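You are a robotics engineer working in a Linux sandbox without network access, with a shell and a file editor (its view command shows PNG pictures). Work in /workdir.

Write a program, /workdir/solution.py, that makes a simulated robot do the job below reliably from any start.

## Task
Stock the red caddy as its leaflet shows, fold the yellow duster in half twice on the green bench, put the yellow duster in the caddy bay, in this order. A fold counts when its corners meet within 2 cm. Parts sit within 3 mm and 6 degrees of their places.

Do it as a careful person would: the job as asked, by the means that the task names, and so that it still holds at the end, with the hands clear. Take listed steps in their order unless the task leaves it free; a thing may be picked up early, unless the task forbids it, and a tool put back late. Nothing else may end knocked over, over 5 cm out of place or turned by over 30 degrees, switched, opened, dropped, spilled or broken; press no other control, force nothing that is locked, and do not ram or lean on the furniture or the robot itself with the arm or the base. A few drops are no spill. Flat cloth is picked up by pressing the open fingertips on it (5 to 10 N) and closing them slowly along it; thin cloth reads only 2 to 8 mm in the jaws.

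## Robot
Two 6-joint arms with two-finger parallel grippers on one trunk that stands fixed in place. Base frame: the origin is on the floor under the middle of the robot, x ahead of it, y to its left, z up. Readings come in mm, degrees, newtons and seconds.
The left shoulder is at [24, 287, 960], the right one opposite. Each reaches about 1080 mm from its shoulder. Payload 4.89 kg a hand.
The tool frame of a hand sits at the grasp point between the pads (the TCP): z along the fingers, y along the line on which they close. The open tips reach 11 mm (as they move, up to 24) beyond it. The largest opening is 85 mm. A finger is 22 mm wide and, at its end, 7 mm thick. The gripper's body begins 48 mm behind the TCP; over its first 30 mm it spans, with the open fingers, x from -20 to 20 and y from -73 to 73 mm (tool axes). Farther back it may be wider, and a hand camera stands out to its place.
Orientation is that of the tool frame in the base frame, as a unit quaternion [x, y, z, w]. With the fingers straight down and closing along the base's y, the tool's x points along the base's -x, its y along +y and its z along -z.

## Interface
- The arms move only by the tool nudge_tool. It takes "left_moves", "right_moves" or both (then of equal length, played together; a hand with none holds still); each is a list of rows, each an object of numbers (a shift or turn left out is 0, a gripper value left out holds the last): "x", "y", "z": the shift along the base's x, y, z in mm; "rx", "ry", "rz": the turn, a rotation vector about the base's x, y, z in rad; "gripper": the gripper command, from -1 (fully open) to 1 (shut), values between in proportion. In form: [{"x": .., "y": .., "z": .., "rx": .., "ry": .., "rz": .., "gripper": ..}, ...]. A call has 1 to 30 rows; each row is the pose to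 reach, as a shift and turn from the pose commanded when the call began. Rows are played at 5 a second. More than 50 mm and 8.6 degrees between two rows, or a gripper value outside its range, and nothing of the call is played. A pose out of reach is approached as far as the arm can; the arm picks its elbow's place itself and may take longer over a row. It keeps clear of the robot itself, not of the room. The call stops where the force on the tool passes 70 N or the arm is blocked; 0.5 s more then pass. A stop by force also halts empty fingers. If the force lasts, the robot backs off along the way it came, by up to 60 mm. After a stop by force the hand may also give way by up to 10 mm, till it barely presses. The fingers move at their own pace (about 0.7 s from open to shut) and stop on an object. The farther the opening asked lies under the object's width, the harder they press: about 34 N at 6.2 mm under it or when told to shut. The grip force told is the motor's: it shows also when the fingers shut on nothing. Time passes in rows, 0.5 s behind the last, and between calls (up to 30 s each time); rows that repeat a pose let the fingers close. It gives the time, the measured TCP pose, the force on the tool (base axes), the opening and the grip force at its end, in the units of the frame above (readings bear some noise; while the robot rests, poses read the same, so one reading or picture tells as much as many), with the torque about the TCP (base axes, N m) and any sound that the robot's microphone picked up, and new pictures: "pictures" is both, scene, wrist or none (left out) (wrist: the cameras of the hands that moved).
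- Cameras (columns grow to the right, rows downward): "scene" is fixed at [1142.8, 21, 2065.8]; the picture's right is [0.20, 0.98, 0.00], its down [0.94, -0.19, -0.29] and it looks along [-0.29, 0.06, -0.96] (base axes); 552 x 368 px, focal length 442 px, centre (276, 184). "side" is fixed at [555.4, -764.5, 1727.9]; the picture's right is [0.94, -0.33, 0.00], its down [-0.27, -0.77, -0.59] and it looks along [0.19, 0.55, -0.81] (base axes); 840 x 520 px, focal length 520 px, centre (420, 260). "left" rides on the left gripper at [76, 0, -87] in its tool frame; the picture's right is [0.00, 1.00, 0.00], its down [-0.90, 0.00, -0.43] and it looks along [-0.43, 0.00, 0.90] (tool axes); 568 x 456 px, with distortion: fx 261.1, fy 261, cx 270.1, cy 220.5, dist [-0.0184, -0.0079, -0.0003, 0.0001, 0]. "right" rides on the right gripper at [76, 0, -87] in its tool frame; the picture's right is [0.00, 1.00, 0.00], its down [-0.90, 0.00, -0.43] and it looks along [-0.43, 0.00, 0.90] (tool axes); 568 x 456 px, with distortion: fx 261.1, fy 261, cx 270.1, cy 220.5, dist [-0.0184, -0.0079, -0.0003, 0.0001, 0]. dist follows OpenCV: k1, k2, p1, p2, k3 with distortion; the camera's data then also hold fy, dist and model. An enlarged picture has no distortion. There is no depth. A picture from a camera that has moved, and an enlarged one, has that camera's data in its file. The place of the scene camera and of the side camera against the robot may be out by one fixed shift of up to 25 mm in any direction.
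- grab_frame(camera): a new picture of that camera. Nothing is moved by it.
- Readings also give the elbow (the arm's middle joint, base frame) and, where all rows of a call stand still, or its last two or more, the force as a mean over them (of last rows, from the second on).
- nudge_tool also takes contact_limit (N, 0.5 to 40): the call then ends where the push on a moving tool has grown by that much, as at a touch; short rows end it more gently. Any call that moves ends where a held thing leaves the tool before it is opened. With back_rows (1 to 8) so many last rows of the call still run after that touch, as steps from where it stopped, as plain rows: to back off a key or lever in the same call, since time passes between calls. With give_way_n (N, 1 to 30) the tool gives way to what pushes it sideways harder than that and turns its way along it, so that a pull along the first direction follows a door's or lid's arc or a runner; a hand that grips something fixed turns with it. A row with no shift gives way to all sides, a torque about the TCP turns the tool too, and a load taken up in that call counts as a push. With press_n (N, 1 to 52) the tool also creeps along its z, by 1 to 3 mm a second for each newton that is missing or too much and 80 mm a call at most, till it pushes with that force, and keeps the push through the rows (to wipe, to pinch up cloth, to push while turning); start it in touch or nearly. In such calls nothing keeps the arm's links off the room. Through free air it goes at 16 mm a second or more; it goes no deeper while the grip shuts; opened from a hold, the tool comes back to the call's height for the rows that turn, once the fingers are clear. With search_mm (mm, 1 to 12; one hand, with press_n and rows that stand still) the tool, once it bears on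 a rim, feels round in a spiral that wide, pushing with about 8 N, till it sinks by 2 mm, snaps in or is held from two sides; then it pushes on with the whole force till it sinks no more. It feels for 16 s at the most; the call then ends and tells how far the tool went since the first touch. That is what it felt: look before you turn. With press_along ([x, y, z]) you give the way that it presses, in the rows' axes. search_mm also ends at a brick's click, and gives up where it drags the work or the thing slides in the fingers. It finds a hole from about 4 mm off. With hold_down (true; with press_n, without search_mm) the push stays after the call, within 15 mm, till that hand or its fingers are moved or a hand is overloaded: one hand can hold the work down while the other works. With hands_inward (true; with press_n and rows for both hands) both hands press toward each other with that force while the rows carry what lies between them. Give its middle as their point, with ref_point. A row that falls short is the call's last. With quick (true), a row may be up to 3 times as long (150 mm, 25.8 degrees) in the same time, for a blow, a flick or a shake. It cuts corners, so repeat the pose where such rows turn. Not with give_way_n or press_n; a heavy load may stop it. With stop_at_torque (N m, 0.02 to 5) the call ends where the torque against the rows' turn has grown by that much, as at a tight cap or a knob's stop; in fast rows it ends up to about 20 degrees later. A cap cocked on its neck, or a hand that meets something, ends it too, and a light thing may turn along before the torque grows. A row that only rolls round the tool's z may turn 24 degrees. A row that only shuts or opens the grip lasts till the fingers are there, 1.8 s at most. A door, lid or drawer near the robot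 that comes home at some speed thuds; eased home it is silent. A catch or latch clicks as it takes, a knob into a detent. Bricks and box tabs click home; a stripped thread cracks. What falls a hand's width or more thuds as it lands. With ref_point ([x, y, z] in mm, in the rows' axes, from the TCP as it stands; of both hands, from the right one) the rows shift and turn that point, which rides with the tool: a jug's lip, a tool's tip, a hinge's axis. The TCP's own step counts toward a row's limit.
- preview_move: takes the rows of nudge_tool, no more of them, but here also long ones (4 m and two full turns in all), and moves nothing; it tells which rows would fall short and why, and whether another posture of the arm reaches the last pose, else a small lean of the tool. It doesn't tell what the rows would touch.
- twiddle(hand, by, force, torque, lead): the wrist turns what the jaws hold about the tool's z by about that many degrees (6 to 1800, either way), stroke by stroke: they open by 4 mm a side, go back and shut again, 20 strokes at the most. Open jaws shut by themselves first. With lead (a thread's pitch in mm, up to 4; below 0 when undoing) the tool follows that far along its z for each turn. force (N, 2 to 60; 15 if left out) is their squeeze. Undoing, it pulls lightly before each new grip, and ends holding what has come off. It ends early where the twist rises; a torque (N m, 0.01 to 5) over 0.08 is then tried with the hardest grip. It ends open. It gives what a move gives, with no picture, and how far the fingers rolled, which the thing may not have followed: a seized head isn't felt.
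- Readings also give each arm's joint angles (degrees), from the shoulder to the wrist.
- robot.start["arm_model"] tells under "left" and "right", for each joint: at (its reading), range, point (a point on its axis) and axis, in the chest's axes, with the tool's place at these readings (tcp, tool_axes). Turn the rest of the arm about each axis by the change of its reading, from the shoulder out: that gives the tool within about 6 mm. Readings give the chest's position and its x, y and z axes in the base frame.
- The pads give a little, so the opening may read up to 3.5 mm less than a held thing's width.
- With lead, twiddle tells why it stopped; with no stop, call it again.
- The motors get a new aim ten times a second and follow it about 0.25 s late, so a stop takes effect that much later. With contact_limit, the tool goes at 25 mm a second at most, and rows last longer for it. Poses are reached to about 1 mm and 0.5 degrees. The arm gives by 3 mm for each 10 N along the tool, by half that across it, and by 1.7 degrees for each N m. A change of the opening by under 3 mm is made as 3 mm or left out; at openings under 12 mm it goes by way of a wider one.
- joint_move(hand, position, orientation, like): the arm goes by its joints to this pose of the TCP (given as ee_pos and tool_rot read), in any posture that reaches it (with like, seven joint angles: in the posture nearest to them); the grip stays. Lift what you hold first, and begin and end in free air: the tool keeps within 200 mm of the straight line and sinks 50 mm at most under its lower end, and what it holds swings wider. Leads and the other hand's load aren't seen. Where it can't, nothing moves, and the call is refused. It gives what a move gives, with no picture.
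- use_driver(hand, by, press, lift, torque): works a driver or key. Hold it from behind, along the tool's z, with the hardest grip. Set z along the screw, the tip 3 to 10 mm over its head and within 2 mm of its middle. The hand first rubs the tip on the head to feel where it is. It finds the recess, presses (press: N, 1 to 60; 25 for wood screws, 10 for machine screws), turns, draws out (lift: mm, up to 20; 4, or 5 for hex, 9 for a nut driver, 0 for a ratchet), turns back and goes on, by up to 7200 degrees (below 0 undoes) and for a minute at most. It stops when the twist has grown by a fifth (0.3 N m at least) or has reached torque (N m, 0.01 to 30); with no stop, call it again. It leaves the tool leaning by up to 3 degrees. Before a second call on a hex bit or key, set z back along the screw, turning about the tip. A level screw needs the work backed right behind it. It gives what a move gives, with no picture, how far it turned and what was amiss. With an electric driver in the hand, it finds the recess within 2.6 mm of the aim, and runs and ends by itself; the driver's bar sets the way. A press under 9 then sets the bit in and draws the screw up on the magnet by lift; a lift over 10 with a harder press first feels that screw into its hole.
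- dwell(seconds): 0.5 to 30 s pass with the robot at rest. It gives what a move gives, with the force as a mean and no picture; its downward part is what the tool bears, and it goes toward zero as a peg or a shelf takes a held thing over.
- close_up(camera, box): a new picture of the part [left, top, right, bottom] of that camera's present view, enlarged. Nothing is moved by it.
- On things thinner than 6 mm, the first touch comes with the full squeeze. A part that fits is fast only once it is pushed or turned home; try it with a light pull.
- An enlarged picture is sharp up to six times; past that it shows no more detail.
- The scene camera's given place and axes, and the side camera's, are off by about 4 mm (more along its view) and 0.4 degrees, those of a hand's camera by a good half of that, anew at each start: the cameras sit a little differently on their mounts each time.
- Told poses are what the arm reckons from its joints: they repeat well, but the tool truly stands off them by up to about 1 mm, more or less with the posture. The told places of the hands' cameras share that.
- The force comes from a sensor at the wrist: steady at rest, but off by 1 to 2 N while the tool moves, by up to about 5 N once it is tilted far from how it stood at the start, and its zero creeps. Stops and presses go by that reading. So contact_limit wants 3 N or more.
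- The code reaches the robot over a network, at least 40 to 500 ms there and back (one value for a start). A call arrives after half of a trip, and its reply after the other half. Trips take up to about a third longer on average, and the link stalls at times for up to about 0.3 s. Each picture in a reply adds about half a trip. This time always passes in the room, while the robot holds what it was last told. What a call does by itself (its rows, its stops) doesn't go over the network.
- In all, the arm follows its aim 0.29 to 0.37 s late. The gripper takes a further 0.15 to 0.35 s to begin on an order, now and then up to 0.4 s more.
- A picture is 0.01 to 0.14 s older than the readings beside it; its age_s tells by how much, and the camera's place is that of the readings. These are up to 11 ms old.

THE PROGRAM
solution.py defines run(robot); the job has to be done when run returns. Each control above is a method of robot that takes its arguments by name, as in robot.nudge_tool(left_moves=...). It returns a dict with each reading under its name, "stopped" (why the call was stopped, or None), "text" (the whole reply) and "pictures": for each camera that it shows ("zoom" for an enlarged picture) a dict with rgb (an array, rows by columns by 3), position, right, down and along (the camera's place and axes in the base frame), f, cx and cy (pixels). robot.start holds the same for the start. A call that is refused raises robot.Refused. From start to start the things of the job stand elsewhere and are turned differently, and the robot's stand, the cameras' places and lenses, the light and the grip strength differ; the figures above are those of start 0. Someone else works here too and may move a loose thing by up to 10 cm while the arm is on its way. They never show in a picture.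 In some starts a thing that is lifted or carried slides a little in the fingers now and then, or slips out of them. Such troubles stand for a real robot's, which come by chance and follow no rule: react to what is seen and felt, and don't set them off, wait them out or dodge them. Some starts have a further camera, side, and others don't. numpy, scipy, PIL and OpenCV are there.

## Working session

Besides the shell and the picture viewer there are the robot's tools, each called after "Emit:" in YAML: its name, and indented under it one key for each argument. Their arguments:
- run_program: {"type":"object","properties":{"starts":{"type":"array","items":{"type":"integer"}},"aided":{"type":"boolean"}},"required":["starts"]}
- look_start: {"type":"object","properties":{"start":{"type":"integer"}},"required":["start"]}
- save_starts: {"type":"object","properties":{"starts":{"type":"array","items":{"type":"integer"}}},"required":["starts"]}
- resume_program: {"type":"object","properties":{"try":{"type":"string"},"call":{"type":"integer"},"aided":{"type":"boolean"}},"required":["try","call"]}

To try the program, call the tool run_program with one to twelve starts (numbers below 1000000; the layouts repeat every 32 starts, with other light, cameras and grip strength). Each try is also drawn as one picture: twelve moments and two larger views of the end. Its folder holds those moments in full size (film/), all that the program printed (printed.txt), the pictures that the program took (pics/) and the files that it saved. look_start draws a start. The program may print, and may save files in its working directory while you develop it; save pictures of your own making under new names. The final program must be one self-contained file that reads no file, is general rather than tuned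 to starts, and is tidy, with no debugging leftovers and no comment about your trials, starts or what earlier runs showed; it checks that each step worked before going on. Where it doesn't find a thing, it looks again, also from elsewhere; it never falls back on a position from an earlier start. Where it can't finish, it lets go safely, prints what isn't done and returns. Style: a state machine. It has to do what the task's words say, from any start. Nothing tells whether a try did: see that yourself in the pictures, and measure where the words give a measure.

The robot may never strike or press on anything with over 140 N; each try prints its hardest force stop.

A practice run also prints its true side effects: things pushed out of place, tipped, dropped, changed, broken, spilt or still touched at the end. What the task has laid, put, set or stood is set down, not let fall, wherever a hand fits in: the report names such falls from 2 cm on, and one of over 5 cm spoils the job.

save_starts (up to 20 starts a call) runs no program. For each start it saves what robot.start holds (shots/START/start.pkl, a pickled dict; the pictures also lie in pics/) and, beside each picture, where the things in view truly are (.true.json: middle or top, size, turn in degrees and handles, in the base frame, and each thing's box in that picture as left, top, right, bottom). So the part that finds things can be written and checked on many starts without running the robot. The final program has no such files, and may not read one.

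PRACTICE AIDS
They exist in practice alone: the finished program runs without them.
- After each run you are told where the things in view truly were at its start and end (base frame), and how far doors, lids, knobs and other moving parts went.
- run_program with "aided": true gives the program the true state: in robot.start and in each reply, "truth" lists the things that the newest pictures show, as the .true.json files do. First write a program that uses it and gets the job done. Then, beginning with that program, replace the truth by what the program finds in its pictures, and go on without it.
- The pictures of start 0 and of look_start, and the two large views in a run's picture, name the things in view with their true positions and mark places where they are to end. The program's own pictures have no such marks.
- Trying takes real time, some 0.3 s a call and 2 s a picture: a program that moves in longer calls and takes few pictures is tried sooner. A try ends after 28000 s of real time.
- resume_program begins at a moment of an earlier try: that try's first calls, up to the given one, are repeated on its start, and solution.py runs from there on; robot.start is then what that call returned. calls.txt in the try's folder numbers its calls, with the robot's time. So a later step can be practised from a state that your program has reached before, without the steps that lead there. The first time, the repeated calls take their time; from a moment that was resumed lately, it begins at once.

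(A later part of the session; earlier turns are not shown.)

```bash
cd /workdir && ls && wc -l src/* && cat src/10_base.py src/20_arm.py
```

```text
exp
mk
pics
runs
shots
solution.py
src
start0
tools
  178 src/10_base.py
  233 src/20_arm.py
  157 src/30_plan.py
  194 src/40_view.py
  127 src/45_bottles.py
  889 total
"""Stock the red caddy, fold the yellow duster in half twice and lay it in the caddy's bay.

Lengths are in mm, angles in degrees, places in the robot's base frame.
"""
from collections import Counter, namedtuple

import cv2
import numpy as np
from scipy import ndimage
from scipy.optimize import least_squares
from scipy.spatial.transform import Rotation
from scipy.stats import siegelslopes

SIDES = ("left", "right")
UP = np.array([0.0, 0.0, 1.0])
BENCH_Z = 740.0

# The caddy in its own axes: from the bay's middle on the bench, toward the rack, leftward, up.
BAY_HALF = (107.3, 146.0)
CADDY_NEAR, CADDY_FAR, CADDY_HALF_WIDTH = -111.1, 175.7, 150.3
FLOOR_HEIGHT, RIM_HEIGHT, HOLE_RIM_HEIGHT = 3.8, 25.2, 24.0
HOLE_ROW = 141.2

# profile: (radius, height) from the foot up; bands: (from, to, colour) along the height;
# grips: heights at which the pads may take it; hole: its place along the rack and its radius.
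Bottle = namedtuple("Bottle", "name profile bands grips hole hole_radius")
BOTTLES = (  # in the order of the leaflet's steps
    Bottle("oil dropper", ((17, 0), (17, 60), (9.3, 70), (9.3, 82), (5, 82), (1.8, 102)),
           ((0, 70, "orange"), (70, 102, "red")), (48, 52), 124.0, 17.9),
    Bottle("thread locker", ((9.5, 0), (9.5, 48), (7, 48), (7, 56), (3, 70)),
           ((0, 48, "blue"), (48, 70, "white")), (45,), 80.0, 10.4),
    Bottle("grease pot", ((23, 0), (23, 37), (24, 37), (24, 54), (23, 55)),
           ((0, 55, "green"),), (46,), 30.0, 23.9),
    Bottle("sealant stick", ((12, 0), (12, 74), (11, 75)),
           ((0, 75, "yellow"),), (58, 64), -22.0, 12.9),
    Bottle("leak tester", ((20, 0), (20, 66), (13, 76), (13, 94)),
           ((0, 76, "white"), (76, 94, "blue")), (52, 57), -72.0, 20.9),
    Bottle("graphite puffer", ((14.5, 0), (14.5, 74.5), (13, 76)),
           ((0, 76, "black"),), (58, 65), -125.0, 15.4),
)

Pose = namedtuple("Pose", "pos rot")
Stand = namedtuple("Stand", "foot axis")


class Setback(Exception):
    """A step did not work; the state machine decides how to go on."""


# ---------------------------------------------------------------- geometry

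def unit(v):
    v = np.asarray(v, float)
    return v / np.linalg.norm(v, axis=-1, keepdims=True)


def span(a, b):
    """The distance between two points as seen from above."""
    return float(np.hypot(a[0] - b[0], a[1] - b[1]))


def level(v):
    return unit([v[0], v[1], 0.0])


def toward(heading):
    return np.array([np.cos(np.radians(heading)), np.sin(np.radians(heading)), 0.0])


def heading_of(v):
    return float(np.degrees(np.arctan2(v[1], v[0])))


def left_of(v):
    return np.cross(UP, v)


def above(point, height):
    """The point at this height over the bench."""
    return np.array([point[0], point[1], BENCH_Z + height])


def turn(axis, angle):
    return Rotation.from_rotvec(unit(axis) * np.radians(angle)).as_matrix()


def rotation_between(a, b):
    return Rotation.from_matrix(b @ a.T).as_rotvec()


def blend(a, b, share):
    rot = Rotation.from_rotvec(share * rotation_between(a.rot, b.rot)).as_matrix() @ a.rot
    return Pose(a.pos + share * (b.pos - a.pos), rot)


def shifted(pose, by):
    return Pose(pose.pos + by, pose.rot)


def tool_axes(ahead, tilt, up=UP):
    """Fingers pointing against `up`, leaned toward `ahead`; the camera is on the side ahead."""
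    sin, cos = np.sin(np.radians(tilt)), np.cos(np.radians(tilt))
    x, z = ahead * cos + up * sin, ahead * sin - up * cos
    return np.column_stack([x, np.cross(z, x), z])


def across(axis):
    """Two unit vectors square to the axis and to each other."""
    first = unit(np.cross(axis, [0.0, 1.0, 0.0] if abs(axis[2]) > 0.7 else UP))
    return first, np.cross(axis, first)


def bottle_radius(bottle):
    return max(radius for radius, _ in bottle.profile)


def bottle_height(bottle):
    return bottle.profile[-1][1]


def radius_at(bottle, height):
    radii, heights = np.transpose(bottle.profile)
    return np.interp(height, heights, radii, left=-1.0, right=-1.0)


def upright(stand):
    return stand.axis[2] > 0.99


def middle_of(bottle, stand):
    return stand.foot + bottle_height(bottle) / 2 * stand.axis


class Bench:
    """The bench's front edge: a point on it and the heading from there into the bench."""

    def __init__(self, point, heading):
        self.point, self.heading = above(point, 0.0), heading
        self.inward, self.left = toward(heading), toward(heading + 90)

    def depth(self, points):
        return (points - self.point) @ self.inward

    def at_depth(self, point, depth):
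        """The place level with this point that lies so far in from the edge."""
        return above(point + (depth - self.depth(point)) * self.inward, 0.0)


class Caddy:
    """Where the caddy stands."""

    def __init__(self, x, y, heading):
        self.place = np.array([x, y, heading], float)
        self.origin = above((x, y), 0.0)
        self.ahead = toward(heading)
        self.axes = np.array([self.ahead, left_of(self.ahead), UP])

    def to_base(self, local):
        return self.origin + np.asarray(local, float) @ self.axes

    def to_local(self, points):
        return (np.asarray(points, float) - self.origin) @ self.axes.T

    def seat(self, bottle):
        """Where this bottle's foot belongs."""
        return self.to_base([HOLE_ROW, bottle.hole, FLOOR_HEIGHT])

    def covers(self, points, margin=0.0):
        u, v, _ = np.moveaxis(self.to_local(points), -1, 0)
        return ((u > CADDY_NEAR - margin) & (u < CADDY_FAR + margin)
                & (np.abs(v) < CADDY_HALF_WIDTH + margin))

    def ground(self, points):
        """The height of what a thing would rest on at these places."""
        on_rack = self.to_local(points)[..., 0] > BAY_HALF[0]
        return BENCH_Z + self.covers(points) * np.where(on_rack, RIM_HEIGHT, FLOOR_HEIGHT)


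# ---------------------------------------------------------------- the arms' shape and reach

SHOULDER = {"left": np.array([60.0, 420.0, 960.0]), "right": np.array([60.0, -420.0, 960.0])}
WRIST_OFFSET = {"left": -134.0, "right": 134.0}
UPPER_ARM, FOREARM, WRIST_LINK, TOOL_LENGTH = 425.0, 392.0, 100.0, 242.0
LONGEST_STRETCH, WIDEST_ROLL, WIDEST_OPENING = 811.0, 170.0, 85.0
CAMERA_ON_TOOL = np.array([76.0, 0.0, -87.0])
CAMERA_SIGHT = np.array([-0.43, 0.0, 0.903])

Posture = namedtuple("Posture", "stretch roll sway links")


def tip_reach(opening):
    """How far the fingertips stand beyond the TCP."""
    return 24.0 - 13.0 * (max(opening - 5.0, 0.0) / 80.0) ** 2.4


def wrist_axes(side, pos, fingers):
    """The wrist's middle, the arm's outward and sideways axes, and the wrist link's axis."""
    wrist = pos - TOOL_LENGTH * fingers
    out = wrist - SHOULDER[side]
    skew = np.arcsin(np.clip(WRIST_OFFSET[side] / np.hypot(out[0], out[1]), -1.0, 1.0))
    radial = toward(heading_of(out) - np.degrees(skew))
    sideways = left_of(radial)
    return wrist, radial, sideways, unit(np.cross(fingers, sideways))


def posture(side, pose):
    """How far the arm is stretched, its last joint rolled and its tool swayed, and its links."""
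    fingers = pose.rot[:, 2]
    wrist, radial, sideways, link = wrist_axes(side, pose.pos, fingers)
    knee = wrist - WRIST_LINK * link
    out, rise = (knee - SHOULDER[side]) @ radial, knee[2] - SHOULDER[side][2]
    stretch = np.hypot(out, rise)
    bend = (UPPER_ARM ** 2 + stretch ** 2 - FOREARM ** 2) / (2 * UPPER_ARM * stretch)
    slope = np.arctan2(rise, out) + np.arccos(np.clip(bend, -1.0, 1.0))
    elbow = SHOULDER[side] + UPPER_ARM * (radial * np.cos(slope) + UP * np.sin(slope))
    offset = WRIST_OFFSET[side] * sideways
    links = ((elbow, knee - offset), (knee - 1.25 * offset, knee),
             (knee - 25 * link, wrist), (wrist - 25 * fingers, wrist + 95 * fingers))
    roll = np.degrees(np.arctan2(link @ pose.rot[:, 1], -link @ pose.rot[:, 0]))
    return Posture(stretch, roll, np.degrees(np.arcsin(fingers @ sideways)), links)


def reachable(side, pose):
    arm = posture(side, pose)
    return 250 < arm.stretch < LONGEST_STRETCH and abs(arm.roll) < WIDEST_ROLL and abs(arm.sway) < 60


def rolled(side, pos, fingers, roll):
    """The pose with these fingers and this angle of the last joint."""
    x = turn(fingers, roll) @ -wrist_axes(side, pos, fingers)[3]
    return Pose(pos, np.column_stack([x, np.cross(fingers, x), fingers]))


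def hand_boxes(opening):
    """The gripper as boxes in tool axes: their lower and their upper corners."""
    gap, tip = opening / 2, tip_reach(opening)
    finger = [(11, gap, gap + 7, tip - 38, tip),
              (11, gap + 7, gap + 12.5, tip - 38, tip - 6),
              (18, gap - 2, gap + 18, tip - 50, tip - 37),
              (18, gap - 2, gap + 33, tip - 62, tip - 43),
              (20, 10, (gap + 33 + 62 + 0.16 * opening) / 2, tip - 80, tip - 60),
              (20, 10, 62 + 0.16 * opening, -96, tip - 78)]
    boxes = [((-x, y0, z0), (x, y1, z1)) for x, y0, y1, z0, z1 in finger]
    boxes += [((-x, -y1, z0), (x, -y0, z1)) for x, y0, y1, z0, z1 in finger]
    boxes += [((-20, -32, -104), (20, 32, -48)), ((-38, -38, -160), (38, 38, -103)),
              ((-56, -18, -122), (-28, 18, -84)), ((37, -18, -128), (100, 18, -84))]
    return np.array(boxes, float).transpose(1, 0, 2)


def box_corners(boxes):
    picks = np.array([[i, j, k] for i in (0, 1) for j in (0, 1) for k in (0, 1)], bool)
    return np.where(picks, boxes[1][:, None], boxes[0][:, None])


def hand_gap(pose, opening, points):
    """The least distance from the gripper to the points."""
    local = (points - pose.pos) @ pose.rot
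    local = local[np.linalg.norm(local - [20, 0, -65], axis=1) < 150]
    if not len(local):
        return 50.0
    low, high = hand_boxes(opening)
    outside = np.maximum(low - local[:, None], local[:, None] - high).clip(min=0)
    return float(np.sqrt((outside ** 2).sum(axis=2).min()))


def lowest_point(pose, opening):
    return float(pose.pos[2] + (box_corners(hand_boxes(opening)) @ pose.rot[2]).min())


def link_gap(side, pose, points, radius=48.0):
    """The least distance from the forearm and the wrist to the points."""
    gap = np.inf
    for a, b in posture(side, pose).links:
        share = np.clip((points - a) @ (b - a) / ((b - a) @ (b - a)), 0, 1)
        gap = min(gap, np.linalg.norm(points - a - share[:, None] * (b - a), axis=1).min())
    return float(gap - radius)


def bottle_points(bottle, stand, step=5.0, around=20):
    """Points all over a bottle's skin."""
    top = bottle_height(bottle)
    heights = np.linspace(0, top, int(top / step) + 1)
    radii = np.append(radius_at(bottle, heights), [bottle.profile[-1][0] / 2, 0.0])
    heights = np.append(heights, [top, top])
    angles = np.linspace(0, 2 * np.pi, around, endpoint=False)
    first, second = across(stand.axis)
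    ring = np.outer(np.cos(angles), first) + np.outer(np.sin(angles), second)
    return (stand.foot + heights[:, None, None] * stand.axis + radii[:, None, None] * ring).reshape(-1, 3)


def grid(us, vs, heights):
    return np.stack(np.meshgrid(us, vs, heights), axis=-1).reshape(-1, 3)


def caddy_points(caddy):
    """Points on the caddy's walls and rack, and on a slope behind it for the leaflet."""
    lengthwise = np.arange(CADDY_NEAR, CADDY_FAR, 6.0)
    crosswise = np.linspace(-CADDY_HALF_WIDTH, CADDY_HALF_WIDTH, 51)
    wall = [RIM_HEIGHT / 2, RIM_HEIGHT]
    leaflet = grid([CADDY_FAR + 15], np.arange(-330, 331, 20.0), np.arange(0, 270, 20.0))
    leaflet[:, 0] += 0.55 * leaflet[:, 2]
    return caddy.to_base(np.vstack([
        grid(lengthwise, [-CADDY_HALF_WIDTH, -BAY_HALF[1], BAY_HALF[1], CADDY_HALF_WIDTH], wall),
        grid([CADDY_NEAR, -BAY_HALF[0], BAY_HALF[0]], crosswise, wall),
        grid(np.linspace(BAY_HALF[0], CADDY_FAR, 10), crosswise, [RIM_HEIGHT]), leaflet]))


# ---------------------------------------------------------------- moving

class Rig:
    """The robot's controls, in absolute poses."""

    def __init__(self, robot):
        self.robot = robot
        self.reading = robot.start

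    def pose(self, side):
        return Pose(np.array(self.reading[side + "_ee_pos"], float),
                    Rotation.from_quat(self.reading[side + "_tool_rot"]).as_matrix())

    def opening(self, side):
        return self.reading[side + "_grip_width"]

    def force(self, side):
        return np.array(self.reading[side + "_force"], float)

    def picture(self, camera):
        return self.robot.grab_frame(camera=camera)["pictures"][camera]

    def close_up(self, camera, box):
        return self.robot.close_up(camera=camera, box=[int(edge) for edge in box])["pictures"]["zoom"]

    def play(self, steps, **options):
        """Play rows of (pose, opening) for each side; gives the reason of a stop, or None."""
        base = {side: self.pose(side) for side in steps}
        for first in range(0, len(next(iter(steps.values()))), 30):
            moves = {}
            for side, rows in steps.items():
                part = rows[first:first + 30]
                moves[side + "_moves"] = [self.row(base[side], *row) for row in part]
                base[side] = part[-1][0]
            self.reading = self.robot.nudge_tool(**moves, **options)
            if self.reading["stopped"]:
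                return self.reading["stopped"]
        return None

    @staticmethod
    def row(base, pose, opening):
        change = np.concatenate([pose.pos - base.pos, rotation_between(base.rot, pose.rot)])
        row = dict(zip(("x", "y", "z", "rx", "ry", "rz"), (round(float(c), 5) for c in change)))
        if opening is not None:
            row["gripper"] = float(np.clip(1 - 2 * opening / WIDEST_OPENING, -1, 1))
        return row

    def move(self, paths, pace=45.0, opening=None, rest=0, **options):
        """Take the hands together through their lists of poses, `pace` mm a row at most."""
        steps = {side: [] for side in paths}
        here = {side: self.pose(side) for side in paths}
        for goals in zip(*paths.values()):
            goals = dict(zip(paths, goals))
            count = max(1, int(np.ceil(max(
                max(np.linalg.norm(goals[side].pos - here[side].pos) / pace,
                    np.degrees(np.linalg.norm(rotation_between(here[side].rot, goals[side].rot))) / 8.0)
                for side in paths))))
            for side in paths:
                steps[side] += [(blend(here[side], goals[side], (k + 1) / count), opening)
                                for k in range(count)]
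            here = goals
        return self.play({side: rows + rows[-1:] * rest for side, rows in steps.items()}, **options)

    def reach(self, paths, **options):
        """A move that has to arrive."""
        stop = self.move(paths, **options)
        if stop:
            raise Setback(stop)
        for side, path in paths.items():
            if np.linalg.norm(self.pose(side).pos - path[-1].pos) > 8:
                raise Setback(f"the {side} hand fell short")

    def settle(self, side, goal, within=0.35):
        """Take out what is left between the hand and its goal."""
        for _ in range(3):
            if np.linalg.norm(self.pose(side).pos - goal.pos) < within:
                return
            self.reach({side: [goal]}, pace=10.0, rest=1)

    def grip(self, sides, openings, **options):
        """Take the jaws through these openings with the hands at rest."""
        return self.play({side: [(self.pose(side), opening) for opening in openings] for side in sides},
                         **options)

    def travel(self, goals, floor, opening=None):
        """Take empty hands to their goals: up over the floor, across, then down."""
        paths = {}
        legs = 1
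        for side, goal in goals.items():
            legs = max(legs, int(abs(posture(side, goal).roll - posture(side, self.pose(side)).roll) / 38) + 1,
                       int(span(goal.pos, self.pose(side).pos) / 220) + 1)
        for side, goal in goals.items():
            start = self.pose(side)
            rolls = posture(side, start).roll, posture(side, goal).roll
            path = []
            for share in np.linspace(0, 1, legs + 1):
                pos = start.pos + share * (goal.pos - start.pos)
                fingers = unit(start.rot[:, 2] + share * (goal.rot[:, 2] - start.rot[:, 2]))
                pos[2] = max(pos[2], floor + 26)
                path.append(rolled(side, pos, fingers, rolls[0] + share * (rolls[1] - rolls[0])))
            paths[side] = path + [goal]
        self.reach(paths, opening=opening)
```

```bash
cd /workdir && cat src/30_plan.py src/40_view.py
```

```text
# ---------------------------------------------------------------- planning a bottle's way

# A grasp: the fingers' tilt to the bottle's axis, the height on the bottle, how far beyond the
# TCP the axis passes, and how much wider than the bottle the jaws come down on it.
Grasp = namedtuple("Grasp", "tilt height depth slack")
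Plan = namedtuple("Plan", "score side grasp pick place goal")
RELEASE_SLACK = 7.0


def grasp_pose(stand, ahead, grasp):
    rot = tool_axes(ahead, grasp.tilt, stand.axis)
    return Pose(stand.foot + grasp.height * stand.axis - grasp.depth * rot[:, 2], rot)


class Room:
    """What the arm has to keep clear of while it handles one bottle."""

    def __init__(self, caddy, bench, others):
        self.caddy, self.bench = caddy, bench
        self.bottles = np.vstack([np.zeros((1, 3))] + [bottle_points(*other) for other in others.items()])
        self.fixed = caddy_points(caddy)
        self.coarse = np.vstack([self.bottles[::5], self.fixed[::5]])

    def gap(self, side, pose, opening):
        """The room around the arm; close to the bench and the caddy a small gap will do."""
        floor = self.caddy.ground(pose.pos).clip(max=BENCH_Z + FLOOR_HEIGHT)
        gap = 5 * (min(lowest_point(pose, opening), lowest_point(pose, opening - 20)) - floor)
        if gap < 0:
            return gap
        ends = np.vstack(posture(side, pose).links)
        lowest_link = ends[self.bench.depth(ends) > -60, 2].min(initial=np.inf)
        return min(gap, hand_gap(pose, opening, self.bottles), 3 * hand_gap(pose, opening, self.fixed),
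                   link_gap(side, pose, self.coarse) / 2, (lowest_link - 48 - BENCH_Z) / 2)


def grasps_for(bottle, stand, slack):
    if upright(stand):
        return [Grasp(tilt, height, 6.0, slack) for tilt in (30, 36, 42, 22, 12) for height in bottle.grips]
    heights = (bottle.grips[0] - 4, 0.4 * bottle_height(bottle))
    return [Grasp(tilt, height, depth, slack)
            for tilt in (30, 44, 58, 66, 76, 90) for height in heights for depth in (6.0, 11.0, 16.0, 21.0)]


def holds_at(room, side, stand, grasp, opening, least_gap):
    """The poses for this grasp that the arm reaches with room to spare: (gap, strain, pose)."""
    first, second = across(stand.axis)
    angles = np.radians(np.arange(0, 360, 8 if upright(stand) else 15))
    found = []
    for ahead in np.outer(np.cos(angles), first) + np.outer(np.sin(angles), second):
        pose = grasp_pose(stand, ahead, grasp)
        if pose.rot[2, 2] < -0.35 and reachable(side, pose) and reachable(side, shifted(pose, 70 * UP)):
            arm, gap = posture(side, pose), min(room.gap(side, pose, opening), 12.0)
            strain = max(arm.stretch - 790, 0) / 8 + abs(arm.sway) / 25 + max(abs(arm.roll) - 163, 0) / 4
            if gap > least_gap:
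                found.append((gap, strain, pose))
    return found


def joins(side, pick, place):
    """Whether the wrist can turn straight from one pose to the other."""
    path = [shifted(blend(pick, place, share), 70 * UP) for share in np.linspace(0, 1, 9)]
    rolls = [posture(side, pose).roll for pose in path]
    return all(reachable(side, pose) for pose in path) and np.abs(np.diff(rolls)).max() < 60


def plan_move(room, side, bottle, stand, goals, slack, least_gap):
    """The best way for this hand to take a bottle from its stand to one of the goals, or None."""
    best = None
    width = 2 * bottle_radius(bottle)
    own_skin = bottle_points(bottle, stand)
    for grasp in grasps_for(bottle, stand, slack):
        picks = [pick for pick in holds_at(room, side, stand, grasp, width + slack, least_gap)
                 if hand_gap(pick[2], width + slack, own_skin) > 3]
        for goal in goals if picks else []:
            places = holds_at(room, side, goal, grasp, width + RELEASE_SLACK, least_gap)
            pairs = [(min(pick[0], place[0]) + 0.2 * (pick[0] + place[0]) - pick[1] - place[1]
                      - abs(grasp.tilt - 30) / 8 - grasp.depth / 3, pick[2], place[2])
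                     for pick in picks for place in places]
            for score, pick, place in sorted(pairs, key=lambda pair: -pair[0]):
                if best and score <= best.score:
                    break
                if joins(side, pick, place):
                    best = Plan(score, side, grasp, pick, place, goal)
    return best


def spare_stands(room, bottle, lying=False):
    """Clear places in the bay and in front of it, for a bottle to stand or to lie."""
    caddy, half = room.caddy, bottle_height(bottle) / 2
    spots = caddy.to_base(np.vstack([grid([-40, 30], [-70, 0, 70], [FLOOR_HEIGHT]), grid([-165], [-80, 80], [0])]))
    clear = 45 + half * lying
    spots = [spot for spot in spots
             if np.linalg.norm(room.bottles - spot, axis=1).min() > clear and room.bench.depth(spot) > clear]
    if not lying:
        return [Stand(spot, UP) for spot in spots]
    return [Stand(spot + bottle_radius(bottle) * UP - half * axis, axis)
            for spot in spots for axis in (toward(150), toward(210))]


def first_plan(room, bottle, stand, goal_sets):
    """A plan to the first set of goals that can be served, with ample room if there is any."""
    for goals in goal_sets:
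        for slack, least_gap in ((20.0, 4.0), (10.0, 2.0)):
            for side in ("right", "left"):
                plan = plan_move(room, side, bottle, stand, goals, slack, least_gap)
                if plan:
                    return plan
    return None


def viewpoint(room, side, target, distance, heading, tilt):
    """The reachable pose nearest to this heading and tilt from which the camera looks at the target."""
    choices = sorted((abs(h) + abs(t), h, t) for h in range(-90, 91, 10) for t in range(-10, 46, 5))
    for _, h, t in choices:
        rot = tool_axes(toward(heading + h), tilt + t)
        pose = Pose(target - rot @ (CAMERA_ON_TOOL + distance * CAMERA_SIGHT), rot)
        if (reachable(side, pose) and posture(side, pose).stretch < 800
                and room.gap(side, pose, WIDEST_OPENING) > 15):
            return pose
    raise Setback(f"the {side} hand finds no place to look from")


def low_route(room, side, bottle, held, corners):
    """Poses along the corners, each no higher than hand and bottle need to pass over things."""
    width = 2 * bottle_radius(bottle)
    skin = bottle_points(bottle, held, step=12.0, around=10)
    wanted = min(10.0, room.gap(side, corners[0], width) - 1, room.gap(side, corners[-1], width) - 1)

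    def passes(pose):
        points = pose.pos + skin @ pose.rot.T
        near = room.bottles[np.linalg.norm(room.bottles - points.mean(axis=0), axis=1) < 90]
        return (points[:, 2].min() > BENCH_Z + RIM_HEIGHT + 12 and room.gap(side, pose, width) > wanted
                and not (len(near) and np.linalg.norm(points[:, None] - near, axis=2).min() < 11))

    route = [corners[0]]
    for a, b in zip(corners, corners[1:]):
        count = int(max(span(a.pos, b.pos) / 18, np.linalg.norm(rotation_between(a.rot, b.rot)) / 0.12)) + 1
        route += [blend(a, b, (k + 1) / count) for k in range(count)]
    lifts = [next((lift for lift in range(0, 160, 5) if passes(shifted(pose, lift * UP))), 160)
             for pose in route]
    lifts = ndimage.maximum_filter1d(lifts, 3, mode="nearest")
    return [shifted(pose, lift * UP) for pose, lift in zip(route, lifts)]


def carry_route(room, side, bottle, held, pick, place):
    """The lowest of a few ways from over the pick to over the place."""
    caddy = room.caddy
    doorstep = shifted(place, -60 * caddy.ahead)
    inner = np.array([BAY_HALF[0] - 60, BAY_HALF[1] - 60, 0.0])
    in_bay = caddy.to_base(caddy.to_local(pick.pos).clip(-inner, inner))
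    detour = Pose(np.append(in_bay[:2], pick.pos[2]), pick.rot)
    routes = [low_route(room, side, bottle, held, corners)
              for corners in ([pick, doorstep, place], [pick, detour, doorstep, place], [pick, place])]
    routes = [route for route in routes if all(reachable(side, pose) for pose in route)] or routes[-1:]
    return min(routes, key=lambda route: sum(pose.pos[2] - pick.pos[2] - 25 for pose in route))


# ---------------------------------------------------------------- pictures

# A colour is a stretch between two points in (red / green, blue / green), as logarithms and
# against the bench's green in the same picture, and the width of that stretch.
COLOURS = {
    "bench": ((-0.04, -0.03), (0.05, 0.03), 0.08),
    "green": ((-0.28, -0.18), (-0.70, -0.50), 0.08),
    "grey": ((0.27, 0.17), (0.35, 0.27), 0.10),
    "yellow": ((0.40, -0.45), (0.50, -1.80), 0.10),
    "orange": ((0.66, -0.30), (0.82, -1.40), 0.10),
    "red": ((1.00, 0.05), (1.90, 0.45), 0.16),
    "blue": ((-0.50, 0.95), (0.00, 0.72), 0.15),
}
BENCH_GREEN = np.log([92.0, 132.0, 84.0])


def sample(image, pixels):
    """The image's values at these pixels; zero outside it."""
    flat = pixels.reshape(-1, 2).astype(np.float32)
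    rows = np.pad(flat, ((0, -len(flat) % 1024), (0, 0))).reshape(-1, 1024, 2)
    values = cv2.remap(image, rows, None, cv2.INTER_LINEAR)
    return values.reshape((-1,) + image.shape[2:])[:len(flat)].reshape(pixels.shape[:-1] + image.shape[2:])


class View:
    """A picture with its camera, its colours and the part of it that the hand leaves free."""

    def __init__(self, picture, hand=None, opening=0.0, mount=np.zeros(6)):
        self.told = Pose(np.array(picture["position"], float),
                         np.column_stack([unit(picture[axis]) for axis in ("right", "down", "along")]))
        self.focal = np.array([picture["f"], picture.get("fy", picture["f"])], float)
        self.centre = np.array([picture["cx"], picture["cy"]], float) - 0.5
        self.lens = tuple(picture.get("dist", (0.0,) * 5))
        self.remount(mount)
        self.rgb = cv2.GaussianBlur(np.asarray(picture["rgb"], np.float32), (0, 0), 0.7) + 4
        self.greenness = self.rgb[..., 1] - self.rgb[..., 0]
        self.likeness = self.sort_colours()
        self.free = np.ones(self.rgb.shape[:2], np.float32)
        self.free[:2] = self.free[-2:] = self.free[:, :2] = self.free[:, -2:] = 0
        if hand is not None:
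            self.hide(hand, opening)

    def remount(self, mount):
        """Correct the camera's place by a shift and a turn in its own axes."""
        self.eye = self.told.pos + self.told.rot @ mount[:3]
        self.axes = self.told.rot @ Rotation.from_rotvec(np.radians(mount[3:])).as_matrix()

    def sort_colours(self):
        logs = np.log(self.rgb)
        red, green, blue = logs.transpose(2, 0, 1)
        bench = (green - red > 0.25) & (green - red < 0.58) & (green - blue > 0.3) & (green > 4.2)
        logs -= np.median(logs[bench], axis=0) if bench.mean() > 0.02 else BENCH_GREEN
        tint = logs[..., [0, 2]] - logs[..., [1]]
        weights = {}
        for name, (a, b, width) in COLOURS.items():
            a, b = np.float32(a), np.float32(b)
            share = np.clip((tint - a) @ (b - a) / ((b - a) @ (b - a)), 0, 1)
            weights[name] = (1 + ((tint - a - share[..., None] * (b - a)) ** 2).sum(axis=2) / width ** 2) ** -2
        total = sum(weights.values()) + 1e-3
        likeness = {name: weight / total for name, weight in weights.items()}
        light = logs.max(axis=2)
        likeness["black"] = np.maximum(likeness["grey"] * np.clip((0.45 - light) / 0.5, 0, 1),
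                                       np.clip((-0.55 - light) / 0.35, 0, 1))
        likeness["white"] = likeness["grey"] * np.clip((light + 0.3) / 0.4, 0, 1)
        return likeness

    def hide(self, hand, opening):
        for corners in box_corners(hand_boxes(opening)):
            local = (hand.pos + corners @ hand.rot.T - self.eye) @ self.axes
            if local[:, 2].min() > 8:
                pixels = self.centre + self.focal * local[:, :2] / local[:, 2:]
                cv2.fillConvexPoly(self.free, cv2.convexHull(np.round(pixels).astype(np.int32)), 0)
        self.free = cv2.erode(self.free, np.ones((5, 5)))

    def project(self, points):
        x, y, z = np.moveaxis((points - self.eye) @ self.axes, -1, 0)
        z = np.maximum(z, 0.5 * np.hypot(x, y) + 1e-6)
        x, y = x / z, y / z
        k1, k2, p1, p2, k3 = self.lens
        square = x * x + y * y
        gain = 1 + square * (k1 + square * (k2 + square * k3))
        bent = (x * gain + 2 * p1 * x * y + p2 * (square + 2 * x * x),
                y * gain + 2 * p2 * x * y + p1 * (square + 2 * y * y))
        return np.stack(bent, axis=-1) * self.focal + self.centre

    def shows(self, points):
        return sample(self.free, self.project(points))

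    def colour(self, name, points):
        """How much these points look like the colour; zero where they are not in view."""
        pixels = self.project(points)
        return sample(self.likeness[name], pixels) * sample(self.free, pixels)

    def edges(self, points, tangents, reach, gauge):
        """The pixels where `gauge` changes most across the given lines, the normals and the change."""
        pixels = self.project(points)
        normals = unit((self.project(points + tangents) - pixels)[:, ::-1] * [1, -1])
        offsets = np.arange(-reach - 1.0, reach + 1.01, 0.25)
        line = pixels[:, None] + offsets[:, None] * normals[:, None]
        values = sample(gauge, line)
        change = np.abs(values[:, 8:] - values[:, :-8])
        peak = change.max(axis=1)
        weights = (change - 0.8 * peak[:, None]).clip(min=0)
        weights *= np.abs(offsets[4:-4] - offsets[4:-4][change.argmax(axis=1), None]) < 1.6
        found = weights @ offsets[4:-4] / (weights.sum(axis=1) + 1e-9)
        clear = (sample(self.free, line).min(axis=1) > 0.9) & (np.abs(found) < reach - 0.6)
        return pixels + found[:, None] * normals, normals, peak * clear


def mean_colour(views, name, points):
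    """How much the points look like the colour, in the views that show them."""
    return (sum(view.colour(name, points) for view in views)
            / np.maximum(sum(view.shows(points) for view in views), 1.0))


# ---------------------------------------------------------------- finding the caddy and the bench

WORK_AREA = ((520.0, 1120.0), (-700.0, 700.0))


def search_caddy(views, step=12.0):
    """The caddy's rough place, from the colours of its bay, its rack and the bench around it."""
    (x0, x1), (y0, y1) = WORK_AREA
    places = grid(np.arange(x0, x1, step), np.arange(y0, y1, step), [BENCH_Z])
    marks = (("red", 1.0, grid(np.linspace(-98, 98, 5), np.linspace(-138, 138, 6), [14])),
             ("grey", 0.5, grid([113, 169], np.linspace(-140, 140, 6), [RIM_HEIGHT])),
             ("red", -0.7, np.vstack([grid([-128, 192], np.linspace(-140, 140, 5), [14]),
                                      grid(np.linspace(-100, 100, 5), [-168, 168], [14])])))
    for headings in (np.arange(-40.0, 41.0, 10.0), np.arange(-44.0, 45.0, 2.0)):
        scores = np.array([sum(weight * mean_colour(views, name, places[:, None] + local @ Caddy(0, 0, h).axes).mean(axis=1)
                               for name, weight, local in marks) for h in headings])
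        row, column = np.unravel_index(scores.argmax(), scores.shape)
        best = places[column]
        places = best + grid(*[np.arange(-18.0, 19.0, 3.0)] * 2, [0.0])
    return Caddy(best[0], best[1], headings[row]) if scores.max() > 0.75 else None


def caddy_edges(view, caddy, reach):
    """Points on the caddy's outline and on its holes' rims, and what the view shows across them."""
    u, v, _ = caddy.to_local(view.eye)
    crosswise, lengthwise = np.arange(-140.0, 141.0, 7.0), np.arange(CADDY_NEAR + 8, CADDY_FAR - 6, 7.0)
    ends = np.vstack([grid([CADDY_FAR], crosswise, [RIM_HEIGHT * (u < CADDY_FAR)]),
                      grid([CADDY_NEAR], crosswise, [RIM_HEIGHT * (u > CADDY_NEAR)]),
                      grid([BAY_HALF[0]], crosswise, [RIM_HEIGHT if u > BAY_HALF[0] else FLOOR_HEIGHT])])
    sides = np.vstack([grid(lengthwise, [sign * CADDY_HALF_WIDTH], [RIM_HEIGHT * (sign * v < CADDY_HALF_WIDTH)])
                       for sign in (-1, 1)])
    ring = np.array([toward(angle) for angle in range(0, 360, 15)])
    rims = np.vstack([[HOLE_ROW, bottle.hole, HOLE_RIM_HEIGHT] + bottle.hole_radius * ring for bottle in BOTTLES])
    lines = ((ends, toward(90), view.greenness), (sides, toward(0), view.greenness),
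             (rims, np.tile(left_of(ring), (len(BOTTLES), 1)), view.rgb[..., 1]))
    found = [(local, *view.edges(caddy.to_base(local), tangents @ caddy.axes, reach, gauge))
             for local, tangents, gauge in lines]
    return [np.concatenate(part) for part in zip(*found)]


def fit_caddy(views, caddy, mount, caddy_slack, mount_slack):
    """The caddy and the camera's mount that fit the edges best, and the share of them that agree."""
    values = start = np.concatenate([caddy.place, mount])
    slack = np.concatenate([caddy_slack * np.array([1.0, 1.0, 0.3]), mount_slack * np.repeat([1.0, 0.1], 3)])

    def misses(trial):
        gaps = []
        for view, (local, pixels, normals) in zip(views, matches):
            view.remount(trial[3:])
            gaps.append(((view.project(Caddy(*trial[:3]).to_base(local)) - pixels) * normals).sum(axis=1))
        return np.concatenate(gaps)

    def costs(trial, scale):
        gaps = misses(trial) / scale
        return np.concatenate([0.5 * np.sign(gaps) * np.sqrt(np.log1p(gaps ** 2)), (trial - start) / slack])

    for reach in (8.0, 4.0, 2.5, 2.5):
        caddy, matches, shown = Caddy(*values[:3]), [], 0
        for view in views:
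            view.remount(values[3:])
            local, pixels, normals, change = caddy_edges(view, caddy, reach)
            matches.append([part[change > 6] for part in (local, pixels, normals)])
            shown += view.shows(caddy.to_base(local)).sum()
        values = least_squares(costs, values, x_scale=slack, args=(reach / 8,)).x
    return Caddy(*values[:3]), values[3:], (np.abs(misses(values)) < 1.0).sum() / max(shown, 60)


def find_bench(views, caddy):
    """The bench's front edge: where, coming from the robot, the green begins."""
    xs, ys = np.arange(WORK_AREA[0][0] - 60, caddy.origin[0], 1.0), caddy.origin[1] + np.arange(-250, 600, 10.0)
    points = grid(xs, ys, [BENCH_Z]).reshape(len(ys), len(xs), 3)
    green = ndimage.uniform_filter1d(mean_colour(views, "bench", points), 9)
    shown = ndimage.minimum_filter1d(sum(view.shows(points) for view in views), 31) > 0.9
    rise = (green[:, 10:] - green[:, :-10]) * shown[:, 5:-5]
    rows = (rise.max(axis=1) > 0.5) & (green[np.arange(len(ys)), (rise.argmax(axis=1) - 12).clip(0)] < 0.3)
    if rows.sum() < 20:
        return None
    slope, offset = siegelslopes(xs[5:-5][rise.argmax(axis=1)][rows], ys[rows])
    return Bench((offset, 0.0), -np.degrees(np.arctan(slope)))
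```

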